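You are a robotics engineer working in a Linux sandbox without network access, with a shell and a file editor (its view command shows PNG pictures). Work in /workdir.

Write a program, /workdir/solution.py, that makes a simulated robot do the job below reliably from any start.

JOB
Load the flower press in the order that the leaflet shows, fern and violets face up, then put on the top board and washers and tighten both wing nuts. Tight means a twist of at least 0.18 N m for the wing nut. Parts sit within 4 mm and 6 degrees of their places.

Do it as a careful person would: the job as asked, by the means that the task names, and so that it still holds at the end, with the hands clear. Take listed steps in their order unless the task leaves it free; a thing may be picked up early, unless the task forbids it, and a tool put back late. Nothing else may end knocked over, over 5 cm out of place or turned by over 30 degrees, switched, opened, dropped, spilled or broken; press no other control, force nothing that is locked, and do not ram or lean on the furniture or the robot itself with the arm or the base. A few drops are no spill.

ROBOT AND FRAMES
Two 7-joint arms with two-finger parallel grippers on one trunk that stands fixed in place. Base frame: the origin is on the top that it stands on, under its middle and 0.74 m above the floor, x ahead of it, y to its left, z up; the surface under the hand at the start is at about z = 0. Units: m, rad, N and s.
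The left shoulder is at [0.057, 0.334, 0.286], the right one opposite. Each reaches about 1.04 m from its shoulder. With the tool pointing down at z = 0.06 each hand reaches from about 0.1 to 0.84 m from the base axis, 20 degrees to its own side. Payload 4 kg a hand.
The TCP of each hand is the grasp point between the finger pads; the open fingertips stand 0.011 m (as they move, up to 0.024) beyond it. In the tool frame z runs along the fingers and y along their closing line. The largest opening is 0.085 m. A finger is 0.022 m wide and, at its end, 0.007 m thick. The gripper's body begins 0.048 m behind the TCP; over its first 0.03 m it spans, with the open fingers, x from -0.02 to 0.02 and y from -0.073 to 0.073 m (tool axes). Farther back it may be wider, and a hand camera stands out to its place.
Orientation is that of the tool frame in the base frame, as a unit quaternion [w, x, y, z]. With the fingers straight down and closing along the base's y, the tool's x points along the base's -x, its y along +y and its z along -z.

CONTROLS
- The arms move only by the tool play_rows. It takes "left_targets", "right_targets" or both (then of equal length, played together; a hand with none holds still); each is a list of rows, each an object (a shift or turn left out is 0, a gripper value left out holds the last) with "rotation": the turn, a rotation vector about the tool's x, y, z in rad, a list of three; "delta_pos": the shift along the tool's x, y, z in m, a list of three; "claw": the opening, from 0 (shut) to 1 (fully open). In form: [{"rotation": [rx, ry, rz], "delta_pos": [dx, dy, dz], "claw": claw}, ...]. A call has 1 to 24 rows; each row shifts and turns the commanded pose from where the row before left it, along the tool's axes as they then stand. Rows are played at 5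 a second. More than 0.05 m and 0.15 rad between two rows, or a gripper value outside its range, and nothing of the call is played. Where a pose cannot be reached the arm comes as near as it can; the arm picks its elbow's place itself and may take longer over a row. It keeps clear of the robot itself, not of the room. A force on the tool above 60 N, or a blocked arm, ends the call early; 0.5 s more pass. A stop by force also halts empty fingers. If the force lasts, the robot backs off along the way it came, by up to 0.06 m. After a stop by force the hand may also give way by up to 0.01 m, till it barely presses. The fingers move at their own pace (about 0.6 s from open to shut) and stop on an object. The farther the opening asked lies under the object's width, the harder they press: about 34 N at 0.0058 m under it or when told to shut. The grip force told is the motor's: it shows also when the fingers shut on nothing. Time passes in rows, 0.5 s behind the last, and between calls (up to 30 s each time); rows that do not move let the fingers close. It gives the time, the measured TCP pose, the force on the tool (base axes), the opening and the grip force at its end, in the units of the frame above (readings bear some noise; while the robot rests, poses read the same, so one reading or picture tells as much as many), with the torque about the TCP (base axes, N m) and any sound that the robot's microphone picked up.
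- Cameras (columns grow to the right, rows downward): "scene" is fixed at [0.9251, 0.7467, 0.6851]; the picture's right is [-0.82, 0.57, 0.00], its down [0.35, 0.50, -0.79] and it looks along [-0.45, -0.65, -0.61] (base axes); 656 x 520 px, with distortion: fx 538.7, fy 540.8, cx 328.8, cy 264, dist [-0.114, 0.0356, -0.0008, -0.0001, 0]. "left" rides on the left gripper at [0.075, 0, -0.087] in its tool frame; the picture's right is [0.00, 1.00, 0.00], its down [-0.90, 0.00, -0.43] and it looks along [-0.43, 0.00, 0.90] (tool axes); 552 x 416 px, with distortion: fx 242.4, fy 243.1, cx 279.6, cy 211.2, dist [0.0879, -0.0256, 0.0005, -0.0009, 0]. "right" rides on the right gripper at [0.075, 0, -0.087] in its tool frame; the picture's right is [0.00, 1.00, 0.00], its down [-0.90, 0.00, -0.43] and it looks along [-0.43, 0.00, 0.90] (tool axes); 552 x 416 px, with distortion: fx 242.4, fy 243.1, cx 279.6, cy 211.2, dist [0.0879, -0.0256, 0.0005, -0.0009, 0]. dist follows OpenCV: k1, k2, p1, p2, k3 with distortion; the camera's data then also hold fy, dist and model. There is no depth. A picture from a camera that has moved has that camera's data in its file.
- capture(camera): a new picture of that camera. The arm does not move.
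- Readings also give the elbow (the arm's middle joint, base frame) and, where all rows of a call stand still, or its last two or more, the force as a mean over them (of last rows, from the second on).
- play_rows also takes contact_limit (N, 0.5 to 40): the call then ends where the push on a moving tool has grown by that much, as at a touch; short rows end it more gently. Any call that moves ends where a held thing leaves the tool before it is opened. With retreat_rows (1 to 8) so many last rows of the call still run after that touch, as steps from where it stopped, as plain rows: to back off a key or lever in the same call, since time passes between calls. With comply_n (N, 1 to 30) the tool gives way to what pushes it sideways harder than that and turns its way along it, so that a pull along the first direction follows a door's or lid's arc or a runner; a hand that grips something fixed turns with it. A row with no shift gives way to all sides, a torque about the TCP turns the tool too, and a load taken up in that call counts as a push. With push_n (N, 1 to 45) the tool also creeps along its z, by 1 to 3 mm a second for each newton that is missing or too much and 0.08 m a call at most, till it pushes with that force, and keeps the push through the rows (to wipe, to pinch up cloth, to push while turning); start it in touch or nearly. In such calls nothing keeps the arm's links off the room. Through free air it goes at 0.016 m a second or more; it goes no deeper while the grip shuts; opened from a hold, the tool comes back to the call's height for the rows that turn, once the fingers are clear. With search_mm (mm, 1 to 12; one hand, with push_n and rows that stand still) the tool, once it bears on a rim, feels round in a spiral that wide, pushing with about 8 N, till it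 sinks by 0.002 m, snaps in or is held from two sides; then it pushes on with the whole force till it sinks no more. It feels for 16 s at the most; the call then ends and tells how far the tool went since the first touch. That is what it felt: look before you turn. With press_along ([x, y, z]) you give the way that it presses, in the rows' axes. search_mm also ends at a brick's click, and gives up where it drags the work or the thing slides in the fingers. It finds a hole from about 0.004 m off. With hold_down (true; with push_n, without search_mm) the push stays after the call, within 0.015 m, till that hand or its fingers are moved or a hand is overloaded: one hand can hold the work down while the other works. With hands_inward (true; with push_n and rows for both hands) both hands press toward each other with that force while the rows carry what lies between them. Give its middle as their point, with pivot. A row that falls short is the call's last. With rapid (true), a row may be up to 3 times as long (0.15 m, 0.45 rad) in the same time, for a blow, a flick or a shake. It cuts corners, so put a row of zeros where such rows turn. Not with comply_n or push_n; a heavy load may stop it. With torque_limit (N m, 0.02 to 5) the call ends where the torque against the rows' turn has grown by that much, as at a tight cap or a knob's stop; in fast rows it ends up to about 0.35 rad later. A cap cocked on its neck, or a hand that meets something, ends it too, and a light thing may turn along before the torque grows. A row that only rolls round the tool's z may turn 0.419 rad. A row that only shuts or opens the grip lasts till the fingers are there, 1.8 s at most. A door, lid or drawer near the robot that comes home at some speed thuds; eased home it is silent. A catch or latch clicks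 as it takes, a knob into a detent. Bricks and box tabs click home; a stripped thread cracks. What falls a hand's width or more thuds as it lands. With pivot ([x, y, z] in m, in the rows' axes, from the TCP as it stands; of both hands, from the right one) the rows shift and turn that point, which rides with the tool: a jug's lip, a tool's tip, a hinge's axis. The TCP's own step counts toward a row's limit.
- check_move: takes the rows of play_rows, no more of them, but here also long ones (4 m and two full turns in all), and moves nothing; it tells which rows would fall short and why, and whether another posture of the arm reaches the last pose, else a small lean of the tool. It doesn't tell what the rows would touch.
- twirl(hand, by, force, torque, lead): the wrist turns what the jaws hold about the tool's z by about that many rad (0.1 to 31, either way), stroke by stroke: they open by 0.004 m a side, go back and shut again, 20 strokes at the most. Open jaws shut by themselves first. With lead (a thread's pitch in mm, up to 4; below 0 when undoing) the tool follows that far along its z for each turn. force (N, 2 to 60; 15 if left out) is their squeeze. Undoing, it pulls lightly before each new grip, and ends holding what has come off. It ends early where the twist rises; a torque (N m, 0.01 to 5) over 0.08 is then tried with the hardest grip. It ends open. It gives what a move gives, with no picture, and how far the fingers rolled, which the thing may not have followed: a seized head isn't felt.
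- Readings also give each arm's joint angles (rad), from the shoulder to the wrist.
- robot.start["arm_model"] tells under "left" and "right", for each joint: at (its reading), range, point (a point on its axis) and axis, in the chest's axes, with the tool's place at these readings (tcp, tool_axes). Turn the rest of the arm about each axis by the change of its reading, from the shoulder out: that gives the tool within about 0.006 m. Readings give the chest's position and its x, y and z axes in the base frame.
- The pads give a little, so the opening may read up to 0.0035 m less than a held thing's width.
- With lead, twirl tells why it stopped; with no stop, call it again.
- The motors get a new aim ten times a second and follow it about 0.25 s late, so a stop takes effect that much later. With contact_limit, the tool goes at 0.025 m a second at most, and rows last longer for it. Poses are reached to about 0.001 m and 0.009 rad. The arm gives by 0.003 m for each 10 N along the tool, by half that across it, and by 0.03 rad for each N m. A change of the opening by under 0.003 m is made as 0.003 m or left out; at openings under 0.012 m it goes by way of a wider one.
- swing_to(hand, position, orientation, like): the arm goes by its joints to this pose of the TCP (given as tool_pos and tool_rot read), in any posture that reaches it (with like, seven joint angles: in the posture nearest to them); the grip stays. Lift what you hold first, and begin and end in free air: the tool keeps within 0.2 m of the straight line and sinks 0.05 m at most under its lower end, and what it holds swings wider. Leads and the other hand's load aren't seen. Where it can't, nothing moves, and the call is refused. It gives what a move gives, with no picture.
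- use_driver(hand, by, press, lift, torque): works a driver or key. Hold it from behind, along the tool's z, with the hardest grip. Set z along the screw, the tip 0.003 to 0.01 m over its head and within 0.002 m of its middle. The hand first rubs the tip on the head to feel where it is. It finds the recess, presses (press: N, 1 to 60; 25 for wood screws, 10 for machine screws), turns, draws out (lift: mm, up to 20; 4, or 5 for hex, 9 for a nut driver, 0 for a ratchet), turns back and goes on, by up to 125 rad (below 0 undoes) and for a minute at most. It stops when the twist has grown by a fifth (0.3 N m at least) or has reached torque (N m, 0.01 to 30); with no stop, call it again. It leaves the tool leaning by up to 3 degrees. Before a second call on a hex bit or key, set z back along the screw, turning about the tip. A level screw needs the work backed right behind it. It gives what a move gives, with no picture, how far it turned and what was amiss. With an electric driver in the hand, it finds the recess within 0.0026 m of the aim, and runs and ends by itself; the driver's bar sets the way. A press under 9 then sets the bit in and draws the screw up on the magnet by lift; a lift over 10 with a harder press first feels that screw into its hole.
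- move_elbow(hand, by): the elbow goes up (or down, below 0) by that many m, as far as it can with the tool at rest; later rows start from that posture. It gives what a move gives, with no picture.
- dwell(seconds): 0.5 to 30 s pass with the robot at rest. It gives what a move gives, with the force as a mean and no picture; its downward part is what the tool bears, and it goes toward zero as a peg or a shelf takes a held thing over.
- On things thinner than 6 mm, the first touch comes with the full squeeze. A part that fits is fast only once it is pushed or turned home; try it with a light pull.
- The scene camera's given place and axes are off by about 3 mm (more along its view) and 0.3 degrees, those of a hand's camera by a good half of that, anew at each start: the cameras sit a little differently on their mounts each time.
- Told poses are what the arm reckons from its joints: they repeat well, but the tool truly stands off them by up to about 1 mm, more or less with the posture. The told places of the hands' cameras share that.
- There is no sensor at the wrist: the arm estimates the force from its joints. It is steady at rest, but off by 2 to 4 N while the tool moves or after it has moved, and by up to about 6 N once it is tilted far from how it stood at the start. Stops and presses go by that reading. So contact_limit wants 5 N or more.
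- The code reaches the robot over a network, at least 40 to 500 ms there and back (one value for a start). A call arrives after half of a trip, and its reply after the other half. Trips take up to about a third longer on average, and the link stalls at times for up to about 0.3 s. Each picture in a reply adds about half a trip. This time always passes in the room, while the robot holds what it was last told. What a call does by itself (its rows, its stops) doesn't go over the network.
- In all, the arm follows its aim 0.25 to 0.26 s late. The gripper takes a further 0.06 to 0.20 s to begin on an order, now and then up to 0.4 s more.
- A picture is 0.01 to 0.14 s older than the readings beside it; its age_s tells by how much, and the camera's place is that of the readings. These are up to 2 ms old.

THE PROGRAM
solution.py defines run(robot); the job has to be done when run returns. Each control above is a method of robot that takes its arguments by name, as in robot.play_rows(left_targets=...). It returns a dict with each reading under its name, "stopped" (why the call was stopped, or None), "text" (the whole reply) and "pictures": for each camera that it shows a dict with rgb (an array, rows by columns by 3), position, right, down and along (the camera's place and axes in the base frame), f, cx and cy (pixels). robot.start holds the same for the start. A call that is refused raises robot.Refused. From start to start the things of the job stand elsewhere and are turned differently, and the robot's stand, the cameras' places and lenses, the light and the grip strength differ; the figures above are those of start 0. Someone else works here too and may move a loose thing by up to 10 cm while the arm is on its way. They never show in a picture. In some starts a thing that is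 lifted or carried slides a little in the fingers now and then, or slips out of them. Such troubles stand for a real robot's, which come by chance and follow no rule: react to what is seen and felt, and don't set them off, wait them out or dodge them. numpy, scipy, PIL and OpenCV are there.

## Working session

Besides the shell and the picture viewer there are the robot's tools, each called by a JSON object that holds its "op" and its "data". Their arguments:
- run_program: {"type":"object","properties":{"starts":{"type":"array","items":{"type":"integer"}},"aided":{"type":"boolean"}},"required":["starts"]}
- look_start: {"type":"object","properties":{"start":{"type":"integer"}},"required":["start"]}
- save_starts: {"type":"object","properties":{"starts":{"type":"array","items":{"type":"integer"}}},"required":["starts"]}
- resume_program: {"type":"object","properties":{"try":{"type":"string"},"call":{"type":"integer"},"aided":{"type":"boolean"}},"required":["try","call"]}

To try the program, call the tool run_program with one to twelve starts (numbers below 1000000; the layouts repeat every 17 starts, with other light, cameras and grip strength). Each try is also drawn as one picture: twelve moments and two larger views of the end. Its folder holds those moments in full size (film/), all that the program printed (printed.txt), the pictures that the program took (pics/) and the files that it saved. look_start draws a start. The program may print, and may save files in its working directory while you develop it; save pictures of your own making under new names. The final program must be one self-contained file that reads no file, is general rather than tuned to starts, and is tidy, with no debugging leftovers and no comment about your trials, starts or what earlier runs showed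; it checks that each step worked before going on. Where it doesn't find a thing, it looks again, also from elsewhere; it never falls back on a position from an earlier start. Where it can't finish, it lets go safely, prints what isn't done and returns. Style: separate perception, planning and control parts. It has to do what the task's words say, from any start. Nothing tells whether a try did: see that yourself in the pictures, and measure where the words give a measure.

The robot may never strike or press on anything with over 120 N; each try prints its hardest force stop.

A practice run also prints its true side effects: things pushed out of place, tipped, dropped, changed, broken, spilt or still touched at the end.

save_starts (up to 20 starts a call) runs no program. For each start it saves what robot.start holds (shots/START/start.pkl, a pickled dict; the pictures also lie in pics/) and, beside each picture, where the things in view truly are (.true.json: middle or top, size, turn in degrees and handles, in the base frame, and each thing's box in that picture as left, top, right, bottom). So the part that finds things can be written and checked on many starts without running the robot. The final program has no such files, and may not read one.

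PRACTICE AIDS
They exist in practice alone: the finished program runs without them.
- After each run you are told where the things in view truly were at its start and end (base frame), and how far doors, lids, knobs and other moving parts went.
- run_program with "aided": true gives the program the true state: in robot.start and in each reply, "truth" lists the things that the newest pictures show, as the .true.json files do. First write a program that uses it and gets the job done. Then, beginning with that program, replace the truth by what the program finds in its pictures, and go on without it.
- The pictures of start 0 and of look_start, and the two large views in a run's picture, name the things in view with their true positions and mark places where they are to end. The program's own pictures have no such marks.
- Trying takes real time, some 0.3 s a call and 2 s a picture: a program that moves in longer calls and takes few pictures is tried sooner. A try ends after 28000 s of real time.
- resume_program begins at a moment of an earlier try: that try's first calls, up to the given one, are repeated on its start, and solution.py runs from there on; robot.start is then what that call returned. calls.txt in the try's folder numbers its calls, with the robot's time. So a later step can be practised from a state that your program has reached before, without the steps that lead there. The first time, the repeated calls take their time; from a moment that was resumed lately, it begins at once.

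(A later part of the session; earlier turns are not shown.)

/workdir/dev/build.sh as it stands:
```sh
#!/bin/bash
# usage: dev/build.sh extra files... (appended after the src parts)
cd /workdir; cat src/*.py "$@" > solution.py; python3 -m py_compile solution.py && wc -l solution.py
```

```bash
cd /workdir && dev/build.sh && python3 dev/lint.py; cmp solution.py dev/solution_049.py && echo same_as_049; cat src/30_control.py
```

```text
2905 solution.py
undefined set()
unused set()
unknown attrs set()
long lines 0
same_as_049


# ======================================================================================
# Control: the arms
# ======================================================================================

MAX_ROWS = 24
TOUCH_FORCE = 7.0
PRELOAD = 0.0007                     # how far under the ground sliding fingertips are aimed
TIGHT_TWIST = 0.35                   # twice what the job asks for, as the reading is rough
LOOSE_TWIST = 0.10
FEELING_STEP = 0.06
WING_PLAY = 0.3                      # the fingers turn at least this far round a hub before they meet its wings
MOST_STROKES = 24
MOST_OPTIONS = 30
PARK_BEARING, PARK_DISTANCE = 0.8, 0.38
PARK_JOINTS = [-PARK_BEARING, 0.16, 0.0, 1.51, 0.0, 1.47, 0.0]


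def rows_along(poses):
    """Rows for play_rows that lead through these poses."""
    axes = tool_axes(poses)
    return [{"delta_pos": (axes[i].T @ (poses[i + 1, :3] - poses[i, :3])).tolist(),
             "rotation": Rotation.from_matrix(axes[i].T @ axes[i + 1]).as_rotvec().tolist()}
            for i in range(len(poses) - 1)]


class Arm:
    """One arm with its camera. Rows are relative to the commanded pose, so that pose is tracked here."""

    def __init__(self, robot, name, readings, layout):
        self.robot, self.name, self.readings, self.layout = robot, name, readings, layout
        self.side = SIDES[name]
        self.kinematics = Kinematics(readings["arm_model"][name], readings["chest position"])
        self.offset = np.zeros(3)       # from the tool's readings to where its camera's told place puts it
        self.command = np.zeros(6)
        self.command = self.pose
        self.mount = np.zeros(6)        # how the camera sits off its told place
        self.held = None                # what the fingers hold, in tool axes
        self.parked = False
        self.attempt = 0                # how often the present step has failed
        self.other = None

    def reading(self, name):
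        return self.readings[f"{self.name}_{name}"]

    @property
    def pose(self):
        w, x, y, z = self.reading("tool_rot")
        axes = Rotation.from_quat([x, y, z, w]).as_matrix()
        return tool_pose(self.reading("tool_pos") + self.offset, axes, self.command[3])

    @property
    def frame(self):
        return tool_frame(self.pose)

    @property
    def gap(self):
        return self.reading("finger_gap")

    @property
    def grips(self):
        return self.reading("finger_force") > 3

    @property
    def twist(self):
        return self.reading("wrist_torque")[2]

    @property
    def joints(self):
        return np.array(self.reading("joint angles"))

    @property
    def roll(self):
        return np.pi - self.joints[6]

    @property
    def flipped(self):
        """Whether the shoulder or the wrist bends the other way round, which leaves the joints little play."""
        return self.joints[[1, 5]].min() < 0

    def capsules(self):
        """The arm as it stands, for the other arm to keep clear of."""
        frame, root, spheres = self.frame, shoulder(self.side), hand_spheres(self.gap)[:-4]
        elbow, wrist = np.array(self.reading("elbow")), frame.to_world([0, 0, -HAND_LENGTH])
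        links = [(root * [1, 1, 0], root, 0.048), (root, elbow, 0.047), (elbow, wrist, 0.047),
                 (wrist, frame.to_world([0, 0, -0.17]), 0.047)]
        return links + [(at, at, radius) for at, radius in zip(frame.to_world(spheres[:, :3]), spheres[:, 3])]

    def planner(self, gap=None, alone=False):
        """A planner for this arm; alone, it assumes that the other arm will be parked."""
        others, root = self.other.capsules(), shoulder(-self.side)
        if alone:
            others = [others[0], (root, root + [0.09, 0.0, 0.41], 0.05)]
        load = self.held if self.held and self.held.kind in LAYER_SIZE else None
        return Planner(self.side, self.kinematics, self.layout, others, gap or self.gap, load)

    def look(self):
        view = View(self.robot.capture(camera=self.name)["pictures"][self.name])
        view.tool = TOOL_IN_CAMERA.carried_by(view.camera)
        correction = 0.5 * (view.tool.position - self.pose[:3])
        self.offset, self.command = self.offset + correction, shifted(self.command, correction)
        view.camera = view.camera.moved(self.mount[:3], self.mount[3:])
        return view.behind(*(view.tool.to_world(part) for part in finger_parts(self.gap)))

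    def call(self, control, **arguments):
        try:
            reply = getattr(self.robot, control)(**arguments)
        except self.robot.Refused as refusal:
            raise Trouble(f"the {self.name} arm refused {control}: {refusal}") from refusal
        self.readings.update(reply)
        stopped = reply["stopped"] or ""
        arm = self.other if f"{self.other.name} hand" in stopped else self
        if arm.held and "left the tool" in stopped:
            kind, arm.held, self.command = arm.held.kind, None, self.pose
            raise Trouble(f"the {kind} slipped out of the {arm.name} hand")
        return reply

    def play(self, rows, **options):
        return self.call("play_rows", **{f"{self.name}_targets": rows}, **options)

    def move(self, waypoints, gap=None, step=ROW_SHIFT, **options):
        """Moves along straight legs. Returns why the move was stopped, or None."""
        self.parked = False
        poses = path_poses([self.command, *waypoints], step)
        if len(poses) == 1:
            poses = np.array([self.command, waypoints[-1]])
        rows = rows_along(poses)
        if gap is not None:
            rows[0]["claw"] = gap / MAX_GAP
        for first in range(0, len(rows), MAX_ROWS):
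            stopped = self.play(rows[first:first + MAX_ROWS], **options)["stopped"]
            self.command = poses[min(first + MAX_ROWS, len(rows))].copy()
            error = self.pose - self.command
            if stopped or np.linalg.norm(error[:3]) > 0.012 or np.abs(error[3:]).max() > 0.06:
                self.command = self.pose
                return stopped or "it fell short"
        self.command += error * np.repeat([0.9 if np.linalg.norm(error[:3]) > 0.0015 else 0.5, 0.3], 3)
        return None

    def go(self, *poses, gap=None, **options):
        """Goes straight through these nearby poses."""
        stopped = self.move([near_to(self.command, pose) for pose in poses], gap, **options)
        if stopped:
            raise Trouble(f"the {self.name} arm was stopped: {stopped}")

    def rise(self, height, gap=None):
        self.go(raised(self.command, height), gap=gap)

    def get_clear(self):
        """Lifts the hand off the table, aslant if the way straight up is barred."""
        for aside in [np.zeros(3), *ring(0.04, 0, 8)]:
            goal = shifted(self.command, aside + (TRAVEL_HEIGHT - self.command[2]) * UP)
            if self.command[2] < TRAVEL_HEIGHT - 0.015 and (not aside.any() or self.can_follow([goal])):
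                self.move([goal])

    def settle(self, pose):
        """Goes to a nearby pose as exactly as the arm can."""
        for _ in range(5):
            self.go(pose)
            error = self.pose - near_to(self.command, pose)
            if np.linalg.norm(error[:2]) < 0.0005 and abs(error[3]) < 0.006:
                break

    def lower(self, pose, step=0.005):
        """Goes down to a nearby pose, but stops at a touch. Returns how far above that pose it is."""
        self.move([near_to(self.command, pose)], step=step, contact_limit=TOUCH_FORCE)
        return self.pose[2] - pose[2]

    def feel_round(self):
        """Presses down lightly and searches in a spiral till what the hand holds sinks in."""
        self.play([{}, {}], push_n=4, search_mm=4, press_along=(-UP @ self.frame.axes).tolist())
        self.command = self.pose

    def can_follow(self, waypoints):
        """Asks the robot whether the arm would get along this way."""
        coarseness = max(1.0, path_rows([self.command, *waypoints]) / 18)
        poses = path_poses([self.command, *waypoints], ROW_SHIFT * coarseness, ROW_TURN * coarseness)
        return len(poses) == 1 or "every row is in reach" in self.robot.check_move(
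            **{f"{self.name}_targets": rows_along(poses)})["text"]

    def approaches(self, free, work=(), gap=None, alone=False):
        return self.planner(max(self.gap, gap or 0.0), alone).approaches(self.command, self.joints, free, work)

    def travel(self, *free, work=(), gap=None):
        """Goes to the first of these poses by a free way, and such that it can go on to the others and to the work."""
        self.lift_elbow()
        for waypoints in self.approaches(free, work, gap):
            if self.can_follow(waypoints):
                stopped = self.move(waypoints, gap)
                if stopped:
                    raise Trouble(f"the {self.name} arm was stopped: {stopped}")
                return
        raise NoWay(f"the {self.name} arm finds no free way")

    def lift_elbow(self):
        """Brings an elbow that has swung aside back up."""
        sag = reference_posture(self.side, self.pose[None])[0][0] - self.reading("elbow")
        if np.linalg.norm(sag) > 0.08 and sag[2] > 0.01 and self.pose[2] > 0.08:
            self.call("move_elbow", hand=self.name, by=float(sag[2]))
            self.command = self.pose

    def park(self, on_its_own=False):
        """Takes the hand up and aside, out of the other hand's way and of the scene camera's view."""
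        if self.parked:
            return
        bearing = self.side * PARK_BEARING
        place = (shoulder(self.side) + PARK_DISTANCE * heading(bearing)) * [1, 1, 0] + HIGH_TRAVEL * UP
        poses = [np.array([*place, bearing + self.side * roll, 0, 0])
                 for roll in (np.clip(self.roll, 2.0, 2 * np.pi - 2.0), np.pi, self.roll)]
        for pose in poses:
            with suppress(NoWay):
                self.travel(pose)
                if self.flipped:
                    with suppress(Trouble):
                        self.swing_to(poses[1])
                self.parked = True
                return
        if on_its_own or self.other.parked:
            self.swing_to(poses[1])
            self.parked = True
        else:
            self.other.park(on_its_own=True)
            self.park()

    def swing_to(self, pose):
        """Gets out of a posture from which no way is found: up above everything, then over by the joints."""
        self.move([raised(self.command, max(0.0, HIGH_TRAVEL - self.command[2]))])
        if self.command[2] < HIGH_TRAVEL - 0.03:
            raise NoWay(f"the {self.name} arm cannot get out of the way")
        x, y, z, w = Rotation.from_matrix(tool_axes(pose)).as_quat()
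        self.call("swing_to", hand=self.name, position=pose[:3].tolist(), orientation=[w, x, y, z], like=PARK_JOINTS)
        self.command = self.pose

    def set_gap(self, gap):
        self.play([{"claw": gap / MAX_GAP}])

    def shut(self, width, squeeze=0.0, pause=0):
        """Closes the fingers on something of this width, in small steps so as not to knock it away."""
        gaps = max(squeeze, width - 0.0043) + 0.0031 * np.arange(3, -1, -1)
        gaps = [*gaps[gaps < self.gap - 0.003], squeeze]
        if self.play([row for gap in gaps for row in [{"claw": gap / MAX_GAP}] + [{}] * pause])["stopped"]:
            self.set_gap(squeeze)
        self.play([{}, {}])

    def straddle(self, grasp):
        """Goes down to a grasp from just above it, with open fingers."""
        self.go(raised(grasp.pose, 0.022), gap=grasp.opening)
        self.settle(raised(grasp.pose, 0.022))
        if self.lower(raised(grasp.pose, 0.003 * grasp.feel)) > 0.003:
            self.rise(0.05)
            raise Trouble("the fingers met something")

    def close_on(self, grasp, thing):
        """Takes hold. For a thin thing on level ground, the fingertips slide on that ground as they shut."""
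        self.straddle(grasp)
        if grasp.feel:
            self.lower(raised(grasp.pose, -0.009), step=0.0015)
            self.rise(fingertip_depth(grasp.width) - fingertip_depth(grasp.opening) - PRELOAD)
        self.shut(grasp.width, grasp.squeeze, pause=3 * grasp.feel)
        self.hold(thing, grasp.pinch)
        if grasp.feel:
            self.go(raised(self.command, 0.006), step=0.002)
        if abs(self.gap - grasp.width) > 0.004 or not self.grips:
            self.held = None
            self.set_gap(grasp.opening)
            self.rise(0.05)
            raise BadGrip("the fingers did not shut on it squarely")

    def take_over(self, pose, width):
        """Goes in along the fingers and shuts them on what the other hand holds."""
        self.settle(backed(pose, 0.035))
        blocked = self.move([near_to(self.command, pose)], step=0.005, contact_limit=TOUCH_FORCE)
        if not blocked:
            self.shut(width)
        if blocked or abs(self.gap - width) > 0.003:
            self.set_gap(width + 0.014)
            self.go(backed(self.command, 0.07))
            raise Trouble("the hand did not get hold of what the other one offered")

    def sweep(self, start, end):
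        """Goes down beside a thing and pushes it along."""
        self.go(raised(start, 0.022))
        if self.lower(start) < 0.003:
            self.move([near_to(self.command, end)], step=0.005, contact_limit=TOUCH_FORCE)
            self.go(shifted(self.command, 0.004 * unit(start[:3] - end[:3])))
        self.rise(0.06)

    def drag(self, start, end):
        """Sets the shut fingertips on a flat thing and slides it, slowly enough for them to follow a slope."""
        self.go(raised(start, 0.022))
        if self.lower(raised(start, -0.012), step=0.003) < 0.024:
            self.move([shifted(self.command, end[:3] - start[:3])], step=0.0018, push_n=1.3 * TOUCH_FORCE)
            self.command = self.pose
        self.rise(0.06)

    def tug(self, start, end):
        """Takes hold of a stud and slides the press along by it."""
        self.straddle(Grasp(start, 2 * STUD_RADIUS, TUG_GAP))
        self.shut(2 * STUD_RADIUS)
        self.move([near_to(self.command, end)], step=0.004, contact_limit=2 * TOUCH_FORCE)
        self.let_go()
        self.rise(0.06)

    def spin(self, angle, gap=None, step=0.4, **options):
        """Sets the fingers, then turns them clockwise about their axis. Returns why that was stopped, or None."""
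        count = int(np.ceil(abs(angle) / step))
        rows = [{"claw": gap / MAX_GAP}] if gap is not None else []
        stopped = self.play(rows + [{"rotation": [0.0, 0.0, angle / count]}] * count, **options)["stopped"]
        self.command[3] -= angle / 2 if stopped else angle
        if stopped:
            self.command = self.pose
        return stopped

    def feels_tight(self, room, idle, patient):
        """Turns on against a nut in small steps. Returns whether it bears well over the twist that is asked for."""
        twists = [0.0]
        for _ in range(int(room / FEELING_STEP)):
            self.spin(FEELING_STEP)
            twists.append(self.twist - idle)
            if twists[-1] > 1.5 * TIGHT_TWIST or min(twists[-2:]) > TIGHT_TWIST:
                return True
            if len(twists) > 3 and np.mean(twists[-3:]) < LOOSE_TWIST and not patient:
                break
        return False

    def turn_tight(self, first_stroke, seated):
        """Turns the nut between the fingers by half turns, pushing its wings, till it is tight.

        A nut that is seated on its washer is turned in small steps, for two strokes at the most.
        """
        last_yaw, idle = self.command[3] - first_stroke, [self.twist]
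        for stroke in range(MOST_STROKES):
            seated = seated and stroke < 2
            if self.command[3] < last_yaw + 0.1:
                if self.spin(self.command[3] - last_yaw - np.pi, NUT_GAP):
                    raise Trouble("the hand cannot turn back round the wing nut")
                idle.append(self.twist)
            for _ in range(round(WING_PLAY / FEELING_STEP) * seated):
                self.spin(FEELING_STEP, 0.0)
                idle.append(self.twist)
            resisted = seated or self.spin(self.command[3] - last_yaw, 0.0, torque_limit=TIGHT_TWIST)
            if self.gap < HUB_RADIUS:
                raise NotThere("there is no wing nut between the fingers")
            if resisted or self.gap > 2 * HUB_RADIUS + 0.0015 or self.twist - np.median(idle) > 2 * LOOSE_TWIST:
                if self.feels_tight(self.command[3] - last_yaw + FEELING_TURN, np.median(idle), seated):
                    return
            else:
                idle.append(self.twist)
        raise Trouble("the wing nut does not get tight")

    def hold(self, thing, pinch):
        """Notes what the fingers have shut on; they have centred it."""
        held = thing.seen_from(self.frame)
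        held.position = held.position - [0, held.to_world(pinch * UP)[1], 0]
        if thing.kind == "washer":
            held = held.moved(np.zeros(3), np.arctan2(*(held.axes.T @ [-1, 0, 0])[1::-1]) * UP)
        elif thing.kind == "wing nut" and by_its_foot(held):
            flat = np.cross(UP, held.axes.T @ [0, np.sign(held.axes[1, 2]), 0])
            held = held.moved(pinch * UP, flat).moved(-pinch * UP, np.zeros(3))
        self.held = held

    def note_miss(self):
        """The held part has come down on a stud's tip, which tells how far from the camera it really is."""
        part = self.held.carried_by(self.frame)
        ray = middle_of(part) - self.frame.to_world(CAMERA_OFFSET)
        part.position = part.position + ray / ray[2] * np.clip(STUD_TOP - 0.0005 - part.position[2], -0.005, 0.005)
        self.held = part.seen_from(self.frame)

    def let_go(self, spare=0.014):
        self.held = None
        self.set_gap(min(MAX_GAP, self.gap + spare))
        self.play([{}])


@dataclass(eq=False)
class Option:
    """One way to do a step. It begins at the first of the free poses and goes on to those at the work."""
    arm: Arm
    free: list
    work: list = field(default_factory=list)
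    cost: float = 0.0
    gap: float = None
    detail: object = None


def ranked(options, together=False):
    """Yields the options whose poses the arms can take, the best first.

    Each new attempt at a step favours other arms and yaws than the one before.
    """
    @cache
    def planner(arm, gap):
        return arm.planner(gap, alone=not together)

    def price(option):
        arm = option.arm
        poses = option.free + option.work
        variety = 8 * min(arm.attempt, 3) * np.cos(poses[-1][3] + arm.side + 2.4 * arm.attempt)
        return (option.cost + variety + planner(arm, option.gap).effort(arm.command, arm.roll, option.free or poses[:1])
                + reach_strain(arm.side, poses[-1]) + 15 * (arm.parked and not arm.other.parked))

    for option in sorted(options, key=price):
        checks = planner(option.arm, option.gap)
        if all(checks.allows(np.array(poses), poses is option.work) for poses in (option.free, option.work) if poses):
            yield option


def feasible(options, together=False):
    """Yields those of these options that the arm has a way to. It does not try again near where it has failed."""
    failed = []
    for option in options:
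        arm, ends = option.arm, np.array(option.free + option.work)[[0, -1]]
        if any(other is arm and all(map(alike, ends, poses)) for other, poses in failed):
            continue
        if (next(arm.approaches(option.free, option.work, option.gap, not (together or arm.other.parked)), None)
                if option.free else arm.planner(option.gap).can_work(arm.command, arm.joints, option.work)):
            yield option
        failed.append((arm, ends))
        if len(failed) > MOST_OPTIONS:
            return


def begin(options, together=False):
    """Takes an arm to the beginning of the first of these options that it can get to, and returns that one.

    The other arm is parked first, unless the two are to work together.
    """
    for option in feasible(options, together):
        with suppress(NoWay):
            if not together:
                option.arm.other.park()
            option.arm.travel(*option.free, work=option.work, gap=option.gap)
            return option
    raise NoWay("no arm can get there")
```

```bash
cd /workdir && cat src/42_job.py; grep -n "def follow_brass" -A42 src/11_brass.py; grep -h EXP runs/050_start1737/trace.txt | tail -8; tail -40 runs/050_start1731/trace.txt | cut -c1-220
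```

```text
# ======================================================================================
# The job: its steps in order
# ======================================================================================

ATTEMPTS = 14
MOST_ROUNDS = 6


class Job:
    def __init__(self, robot):
        self.layout = Layout(floor=LEAFLET_LENGTH * np.cos(LEAFLET_LEAN) + 0.01)
        readings = dict(robot.start)
        self.arms = [Arm(robot, name, readings, self.layout) for name in SIDES]
        self.arms[0].other, self.arms[1].other = self.arms[::-1]
        self.scout = Scout(robot, self.arms, self.layout)
        self.hands = Hands(self.arms, self.layout, self.scout)
        self.order = None

    def prepare(self, again):
        for arm in self.arms:
            if not again:
                arm.rise(HIGH_TRAVEL - arm.command[2])
        self.order = self.order or self.scout.survey()
        for arm in self.arms:
            if not arm.mount.any():
                self.scout.calibrate(arm)

    def busy_arm(self):
        return min(self.arms, key=lambda arm: arm.parked)

    def take(self, places, take_at):
        for place in places:
            with suppress(NotThere, NoWay):
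                return take_at(place)
        raise Trouble("the next part is nowhere to be seen or out of reach")

    def load_layer(self, again, kind):
        """A layer that has been lost is fetched before another of its kind, as it may lie in that one's way."""
        layout, scout, busy = self.layout, self.scout, self.busy_arm()
        known = sorted((layer for layer in layout.layers if layer.kind == kind),
                       key=lambda layer: np.linalg.norm(layer.position - shoulder(busy.side)))
        others = scout.search_layer(kind, busy.command[:3])
        lost = again and len(known) + layout.stack.count(kind) < LAYER_COUNT[kind]
        if again and scout.note_stacked(scout.view_press() if lost else scout.locate_press(), kind):
            return
        places = itertools.chain(others, known * (busy.attempt > 4)) if lost else itertools.chain(known, others)
        arm = self.take(places, self.hands.take_layer)
        if arm:
            self.hands.place_layer(arm)
            if not scout.note_stacked(arm.look(), kind):
                raise Trouble(f"the {kind} does not lie flat on the stack")

    def take_upright(self, kind, near):
        """Takes a washer, or a wing nut so that it can be held upright. Returns the arm, or None if it is on a stud."""
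        hands = self.hands
        for _ in range(4):
            arm = self.take(self.scout.search_brass(kind, near), lambda spot: hands.take_brass(spot, kind))
            if arm and kind == "wing nut" and by_its_foot(arm.held):
                arm = hands.hand_over(arm)
            if arm is None or kind == "washer" or abs(upright_pitch(arm.held)) < 0.4:
                return arm
            hands.put_aside(arm)
            near = self.scout.brass[-1].position
        raise Trouble("the wing nut does not stand up")

    def put_on_stud(self, again, kind):
        layout, hands, near = self.layout, self.hands, self.busy_arm().command[:3]
        if again:
            view, arm = self.scout.locate_press(), self.busy_arm()
            landed = [(kind, end) for end in layout.free_ends(kind) if hands.is_on_stud(arm, view, kind, end)]
            layout.fitted += landed
            if landed:
                return
            self.scout.note_brass(view)
        arm = self.take_upright(kind, near)
        if arm:
            studs = studs_of(layout.press)
            end = min(layout.free_ends(kind), key=lambda end: np.linalg.norm(studs[end] - shoulder(arm.side)))
            hands.place_brass(arm, end)
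            if not hands.is_on_stud(arm, arm.look(), kind, end):
                raise Trouble(f"the {kind} is not on its stud")
            layout.fitted.append((kind, end))

    def tighten(self, again, end):
        layout, hands = self.layout, self.hands
        missing = again and not hands.seen_on_stud([self.scout.locate_press()], "wing nut", end)
        if missing and (end not in hands.run_down or self.busy_arm().attempt > 3):
            hands.run_down.discard(end)
            layout.fitted[:] = [fitted for fitted in layout.fitted if fitted != ("wing nut", end)]
            self.put_on_both("wing nut")
        return hands.tighten_nut(hands.steady_press(end).other, end)

    def recover(self):
        """Empties the hands and lifts them clear."""
        for arm in sorted(self.arms, key=lambda arm: -arm.command[2]):
            if not arm.held and arm.grips:
                arm.let_go()
            arm.get_clear()
        for arm in self.arms:
            if arm.held:
                self.hands.put_aside(arm)
            if arm.flipped:
                arm.park()

    def persist(self, step, *arguments):
        """Does a step, and after a trouble does it again from empty hands."""
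        for attempt in range(ATTEMPTS):
            for arm in self.arms:
                arm.attempt = attempt
            try:
                self.recover()
                if attempt % 3 == 2 and self.order:
                    self.scout.survey_again()
                return step(attempt > 0, *arguments)
            except (Trouble, ValueError, cv2.error) as trouble:
                print(f"Trouble: {trouble}.")
        raise Trouble(f"a step failed {ATTEMPTS} times")

    def load_layers(self):
        for kind in self.order:
            self.persist(self.load_layer, kind)

    def put_on_both(self, kind):
        while self.layout.free_ends(kind):
            self.persist(self.put_on_stud, kind)

    def tighten_both(self):
        """Goes over the nuts in turn till neither gives any more, as each may slacken while the stack settles."""
        firm = [False, False]
        for end in (0, 1) * MOST_ROUNDS:
            firm[end] = self.persist(self.tighten, end)
            if all(firm):
                return
        raise Trouble("the wing nuts do not stay tight")

    def leave(self):
        with suppress(Trouble):
            self.recover()
        for arm in self.arms:
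            with suppress(Trouble):
                arm.park()

    def do(self):
        stages = [("finding the things", lambda: self.persist(self.prepare)),
                  ("loading the layers and the top board", self.load_layers),
                  ("finding the washers and the wing nuts", self.scout.survey_racks),
                  ("putting on the washers", lambda: self.put_on_both("washer")),
                  ("putting on the wing nuts", lambda: self.put_on_both("wing nut")),
                  ("tightening the wing nuts", self.tighten_both)]
        try:
            while stages:
                stages[0][1]()
                stages.pop(0)
            print("Done: the press is loaded and both wing nuts are tight.")
        except Trouble as trouble:
            print(f"Giving up, as {trouble}. Not done: {', '.join(name for name, _ in stages)}.")
        finally:
            self.leave()


def run(robot):
    Job(robot).do()
143:def follow_brass(view, guess):
144-    """A held brass part in one view, which tells nothing of its distance; a turn counts only if it is plain."""
145-    patch = Patch(view, middle_of(guess))
146-    slid, turned = (refine_brass([patch], guess, np.repeat([0.003, spread], 3)) for spread in (0.0, 0.25))
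147-    part = turned if patch.support(turned) > patch.support(slid) + 25 else slid
148-    ray = unit(middle_of(guess) - view.eye)
149-    part.position = part.position - ray * (ray @ (middle_of(part) - middle_of(guess)))
150-    return part
151-
152-
153-def stud_in_bore(view, nut):
154-    """Whether grey steel shows in the mouth of a nut's bore."""
155-    mouth = nut.to_world(np.vstack([ring(radius, HUB_HEIGHT) for radius in (0.0008, 0.0015, 0.0022)]))
156-    return np.percentile(pixel_values(view.tones[..., 1], view.project(mouth)), 25) < 0.5
157-
158-
159-def misses_stud(view, washer):
160-    """Whether a slanting view shows a washer's ring whole where a stud standing up through it would hide it."""
161-    ray = unit(washer.position - view.eye)
162-    piece = middle_of(washer) + np.outer(np.linspace(0.004, 0.006, 5), unit(ray * [1, 1, 0]))
163-    evidence = brass_evidence(view, view.camera.to_local(washer.position)[2])
164-    return ray[2] > -0.9 and pixel_values(evidence, view.project(piece)).mean() > 0
165-
166-
167-def fit_brass(views, point):
168-    """Tells whether a washer or a wing nut lies near this point, and how, from two or more views."""
169-    patches = [Patch(view, point) for view in views]
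170-    across = [np.eye(3) - np.outer(patch.ray, patch.ray) for patch in patches]
171-    level = 0.002 * np.outer(UP, UP)
172-    middle = np.linalg.solve(sum(across) + level, sum(a @ view.eye for a, view in zip(across, views)) + level @ point)
173-
174-    def placed(kind, axes):
175-        return Body(middle - axes @ BRASS_MIDDLE[kind], axes, kind)
176-
177-    def support(part):
178-        return sum(patch.support(part) for patch in patches)
179-
180-    washer = refine_brass(patches, placed("washer", np.eye(3)), np.array([0.005, 0.005, 0.005, 0.05, 0.05, 0]))
181-    if washer.score > 0.8:
182-        return washer
183-    loose = np.repeat([0.005, 0.5], 3)
184-    washer = refine_brass(patches, washer, loose * [1, 1, 1, 1, 1, 0])
185-    stances = [Rotation.from_euler("ZXZ", [azimuth, tilt, roll], degrees=True).as_matrix()
 655.1 w  806 EXP wing nut left d 1.4 0.0 short 4.2 e 0.2 0.5 tilt0 2 held [-0.7 -0.4 27.7] stud [448.5  54.3  48.2] F [-0.6  0.7  1.1]
 740.8 w  941 EXP wing nut left d -0.7 0.0 short 4.8 e 0.4 -0.3 tilt0 8 held [-0.3 -0.3 27.8] stud [451.9 -90.7  48.2] F [ 1.3 -0.3  2.2]
 748.6 w  954 EXP wing nut left d -1.4 0.0 short 5.0 e -0.2 0.4 tilt0 8 held [-0.3 -0.2 27.8] stud [451.9 -90.7  48.2] F [-0.9  0.1  0.5]
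 758.8 w  968 EXP wing nut left d -2.1 0.0 short 4.8 e -0.4 -0.3 tilt0 7 held [-0.4 -0.3 27.8] stud [452.1 -90.5  48.2] F [-0.8  1.5  2.6]
 766.5 w  980 EXP wing nut left d -2.8 0.0 short 4.5 e -0.1 0.3 tilt0 7 held [-0.2 -0.3 27.9] stud [452.1 -90.9  48.2] F [-1.  -0.8  0.8]
 774.3 w  993 EXP wing nut left d 0.0 0.0 short 0.2 e 0.3 0.5 tilt0 8 held [-0.3 -0.2 27.8] stud [451.9 -90.8  48.2] F [-1.3  1.1  0.1]
 782.2 w 1006 EXP wing nut left d 0.7 0.0 short -0.1 e -0.1 -0.1 tilt0 7 held [-0.3 -0.2 27.8] stud [451.7 -91.5  48.2] F [ 0.9 -1.2  0.3]
 790.2 w 1020 EXP wing nut left d 1.4 0.0 short -0.8 e -0.0 -0.2 tilt0 7 held [-0.3 -0.2 27.8] stud [451.4 -91.5  48.2] F [0.4 0.1 1.4]
 535.2 w  689 settle left [356.   66.8  97.6][131.7   0.    0.1] -> None err [-0.5 -0.   0.5][-0.2  0.1 -0.1]
 539.0 w  696 lower left [356.   66.8  87.1][131.7   0.    0.1] -> 0.0038 err [-0.6 -0.4  3.8][-0.2 -0.1 -0. ] F[0.7, -1.8, 0.4]
 539.0 w  696 EXP wing nut left d 0.0 0.0 short 3.8 e -0.1 0.7 tilt0 3 held [-0.5  0.2 28.7] stud [355.6  67.1  48.2] F [-0.9 -1.1 -1.3]
 540.9 w  698 watch_held left -> (V87,0.0005) <wing nut [-0.9  0.2 28.4] y-90.0 t178.1 r0 s0.91> p0.0
 540.9 w  698 pinpoint_stud V87 1 True -> <washer [355.5  67.4  48.2] y131.7 t0.0 r0 s0.82> <press base [403.4  13.6  20. ] y131.7 t0.0 r0 s0.92>
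 541.8 w  700 watch_held left -> (V88,0.0004) <wing nut [-0.5  0.2 28.6] y-90.0 t177.8 r0 s0.89> p0.0
 542.8 w  701 settle left [354.6  68.7  97.6][131.7   0.    0.1] -> None err [0.5 0.  0.2][ 0.1 -0.1  0. ]
 544.3 w  704 lower left [354.6  68.7  83.6][131.7   0.    0.1] -> 0.0011 err [0.2 0.  1.1][ 0.1 -0.1  0. ] F[0.1, -0.8, 4.5]
 544.3 w  705 watch_held left -> (V89,0.0006) <wing nut [-0.3  0.8 28.7] y-90.0 t177.7 r0 s0.91> p0.0
 544.3 w  705 has_gone_on left 0.0011 -> True 
 546.5 w  707 let_go left -> None [ 0.1 -0.1 -0.5][ 0.1 -0.1  0. ] gap 0.0499
 548.2 w  709 seen_on_stud (V90) wing nut 1 -> <wing nut [355.3  68.   57.6] y-137.8 t0.0 r0 s0.69> 
 548.2 w  709 put_on_stud True wing nut -> None ======
 548.2 w  709 @call 485 put_on_stud wing nut
 552.2 w  712 brass_spots V -> (<washer [ 345.5 -209.3   11.2] y0.0 t0.0 r0 s0.97>,<washer [258.  335.9  11.2] y0.0 t0.0 r0 s0.60>,<washer [430.3  36.3  11.2] y0.0 t0.0 r0 s0.23>,<washer [446.6  18.7  11.2] y0.0 t0.0 r0 
 557.3 w  715 begin  -> Opt(right [ 284.9 -244.3   97. ][210.   0.   0.] c0) 
 557.3 w  716 brass_spots V92 0.0120 -> (<wing nut [ 342.1 -204.5    3.5] y0.0 t0.0 r0 s1.00>) 
 559.5 w  719 measure_brass right <washer [ 345.5 -209.3   11.2] y0.0 t0.0 r0 s0.97> [ 345.5 -209.3   92. ][210.   0.   0.] -> <wing nut [ 344.7 -212.6   15.8] y-155.5 t108.1 r-2 s0.91> 
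 563.7 w  722 begin  -> Opt(right [ 338.8 -199.2  130.6][-245.5  -40.     0. ] c157) 
 563.7 w  722 brass_spots V94 0.0131 -> (<wing nut [ 342.6 -207.3    4.6] y0.0 t0.0 r0 s0.96>,<washer [-12.2 -56.   12.3] y0.0 t0.0 r0 s0.84>) 
 565.8 w  725 measure_brass right <wing nut [ 344.7 -212.6   15.8] y-155.5 t108.1 r-2 s0.91> [ 359.7 -245.1   81.8][-245.5  -40.     0. ] -> <wing nut [ 344.9 -212.6   17. ] y-154.6 t119.3 r-0 s0.84> 
 569.1 w  727 settle right [ 342.3 -207.2   54. ][-244.6  -40.     0. ] -> None err [ 0.3 -0.1  0.2][-0.2  0.1  0. ]
 570.6 w  728 lower right [ 342.3 -207.2   32. ][-244.6  -40.     0. ] -> 0.0006 err [-0.2 -0.1  0.6][ 0.4 -0.   0. ] F[-0.5, -2.7, 2.6]
 573.4 w  731 shut right 0.0360 0.0000 -> None gap 0.036 F 20.6 [ 342.2 -207.4   32.3][-244.2  -40.     0.2]
 573.4 w  731 hold right <wing nut [ 344.9 -212.6   17. ] y-154.6 t119.3 r-0 s0.84> 0.0145 -> None <wing nut [14.4  0.1  7.9] y90.2 t20.7 r0 s0.84>
 573.4 w  731 close_on right Grasp([ 342.3 -207.2   32. ][-244.6  -40.     0. ] feel=False c158) <wing nut [ 344.9 -212.6   17. ] y-154.6 t119.3 r-0 s0.84> -> None gap 0.036 F 20.6 J [ 0.1  0.8  0.3  2.1 -1.   1.  -0.1]
 574.6 w  732 lift  -> None <wing nut [14.4  0.1  7.9] y90.2 t20.7 r0 s0.84>
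 574.6 w  732 watch_held right -> (V96,0.0015) <wing nut [13.1  0.4  7.1] y90.2 t20.7 r0 s0.74> p-159.3
 574.6 w  733 !! begin  NoWay no arm can get there
 574.6 w  733 !! put_aside right NoWay no arm can get there
 574.6 w  733 !! put_on_stud False wing nut NoWay no arm can get there
 574.6 w  734 watch_held right -> (V97,0.0001) <wing nut [13.2  0.4  7.2] y90.2 t20.7 r0 s0.74> p-159.3
 574.6 w  734 !! begin  NoWay no arm can get there
 574.6 w  734 !! put_aside right NoWay no arm can get there
 574.6 w  735 watch_held right -> (V98,0.0001) <wing nut [13.1  0.4  7.2] y90.2 t20.7 r0 s0.73> p-159.3
 574.6 w  735 !! begin  NoWay no arm can get there
 574.6 w  735 !! put_aside right NoWay no arm can get there
 574.6 w  736 watch_held right -> (V99,0.0001) <wing nut [13.1  0.3  7.2] y90.2 t20.7 r0 s0.75> p-159.3
 574.6 w  737 !! begin  NoWay no arm can get there
 574.6 w  737 !! put_aside right NoWay no arm can get there
```

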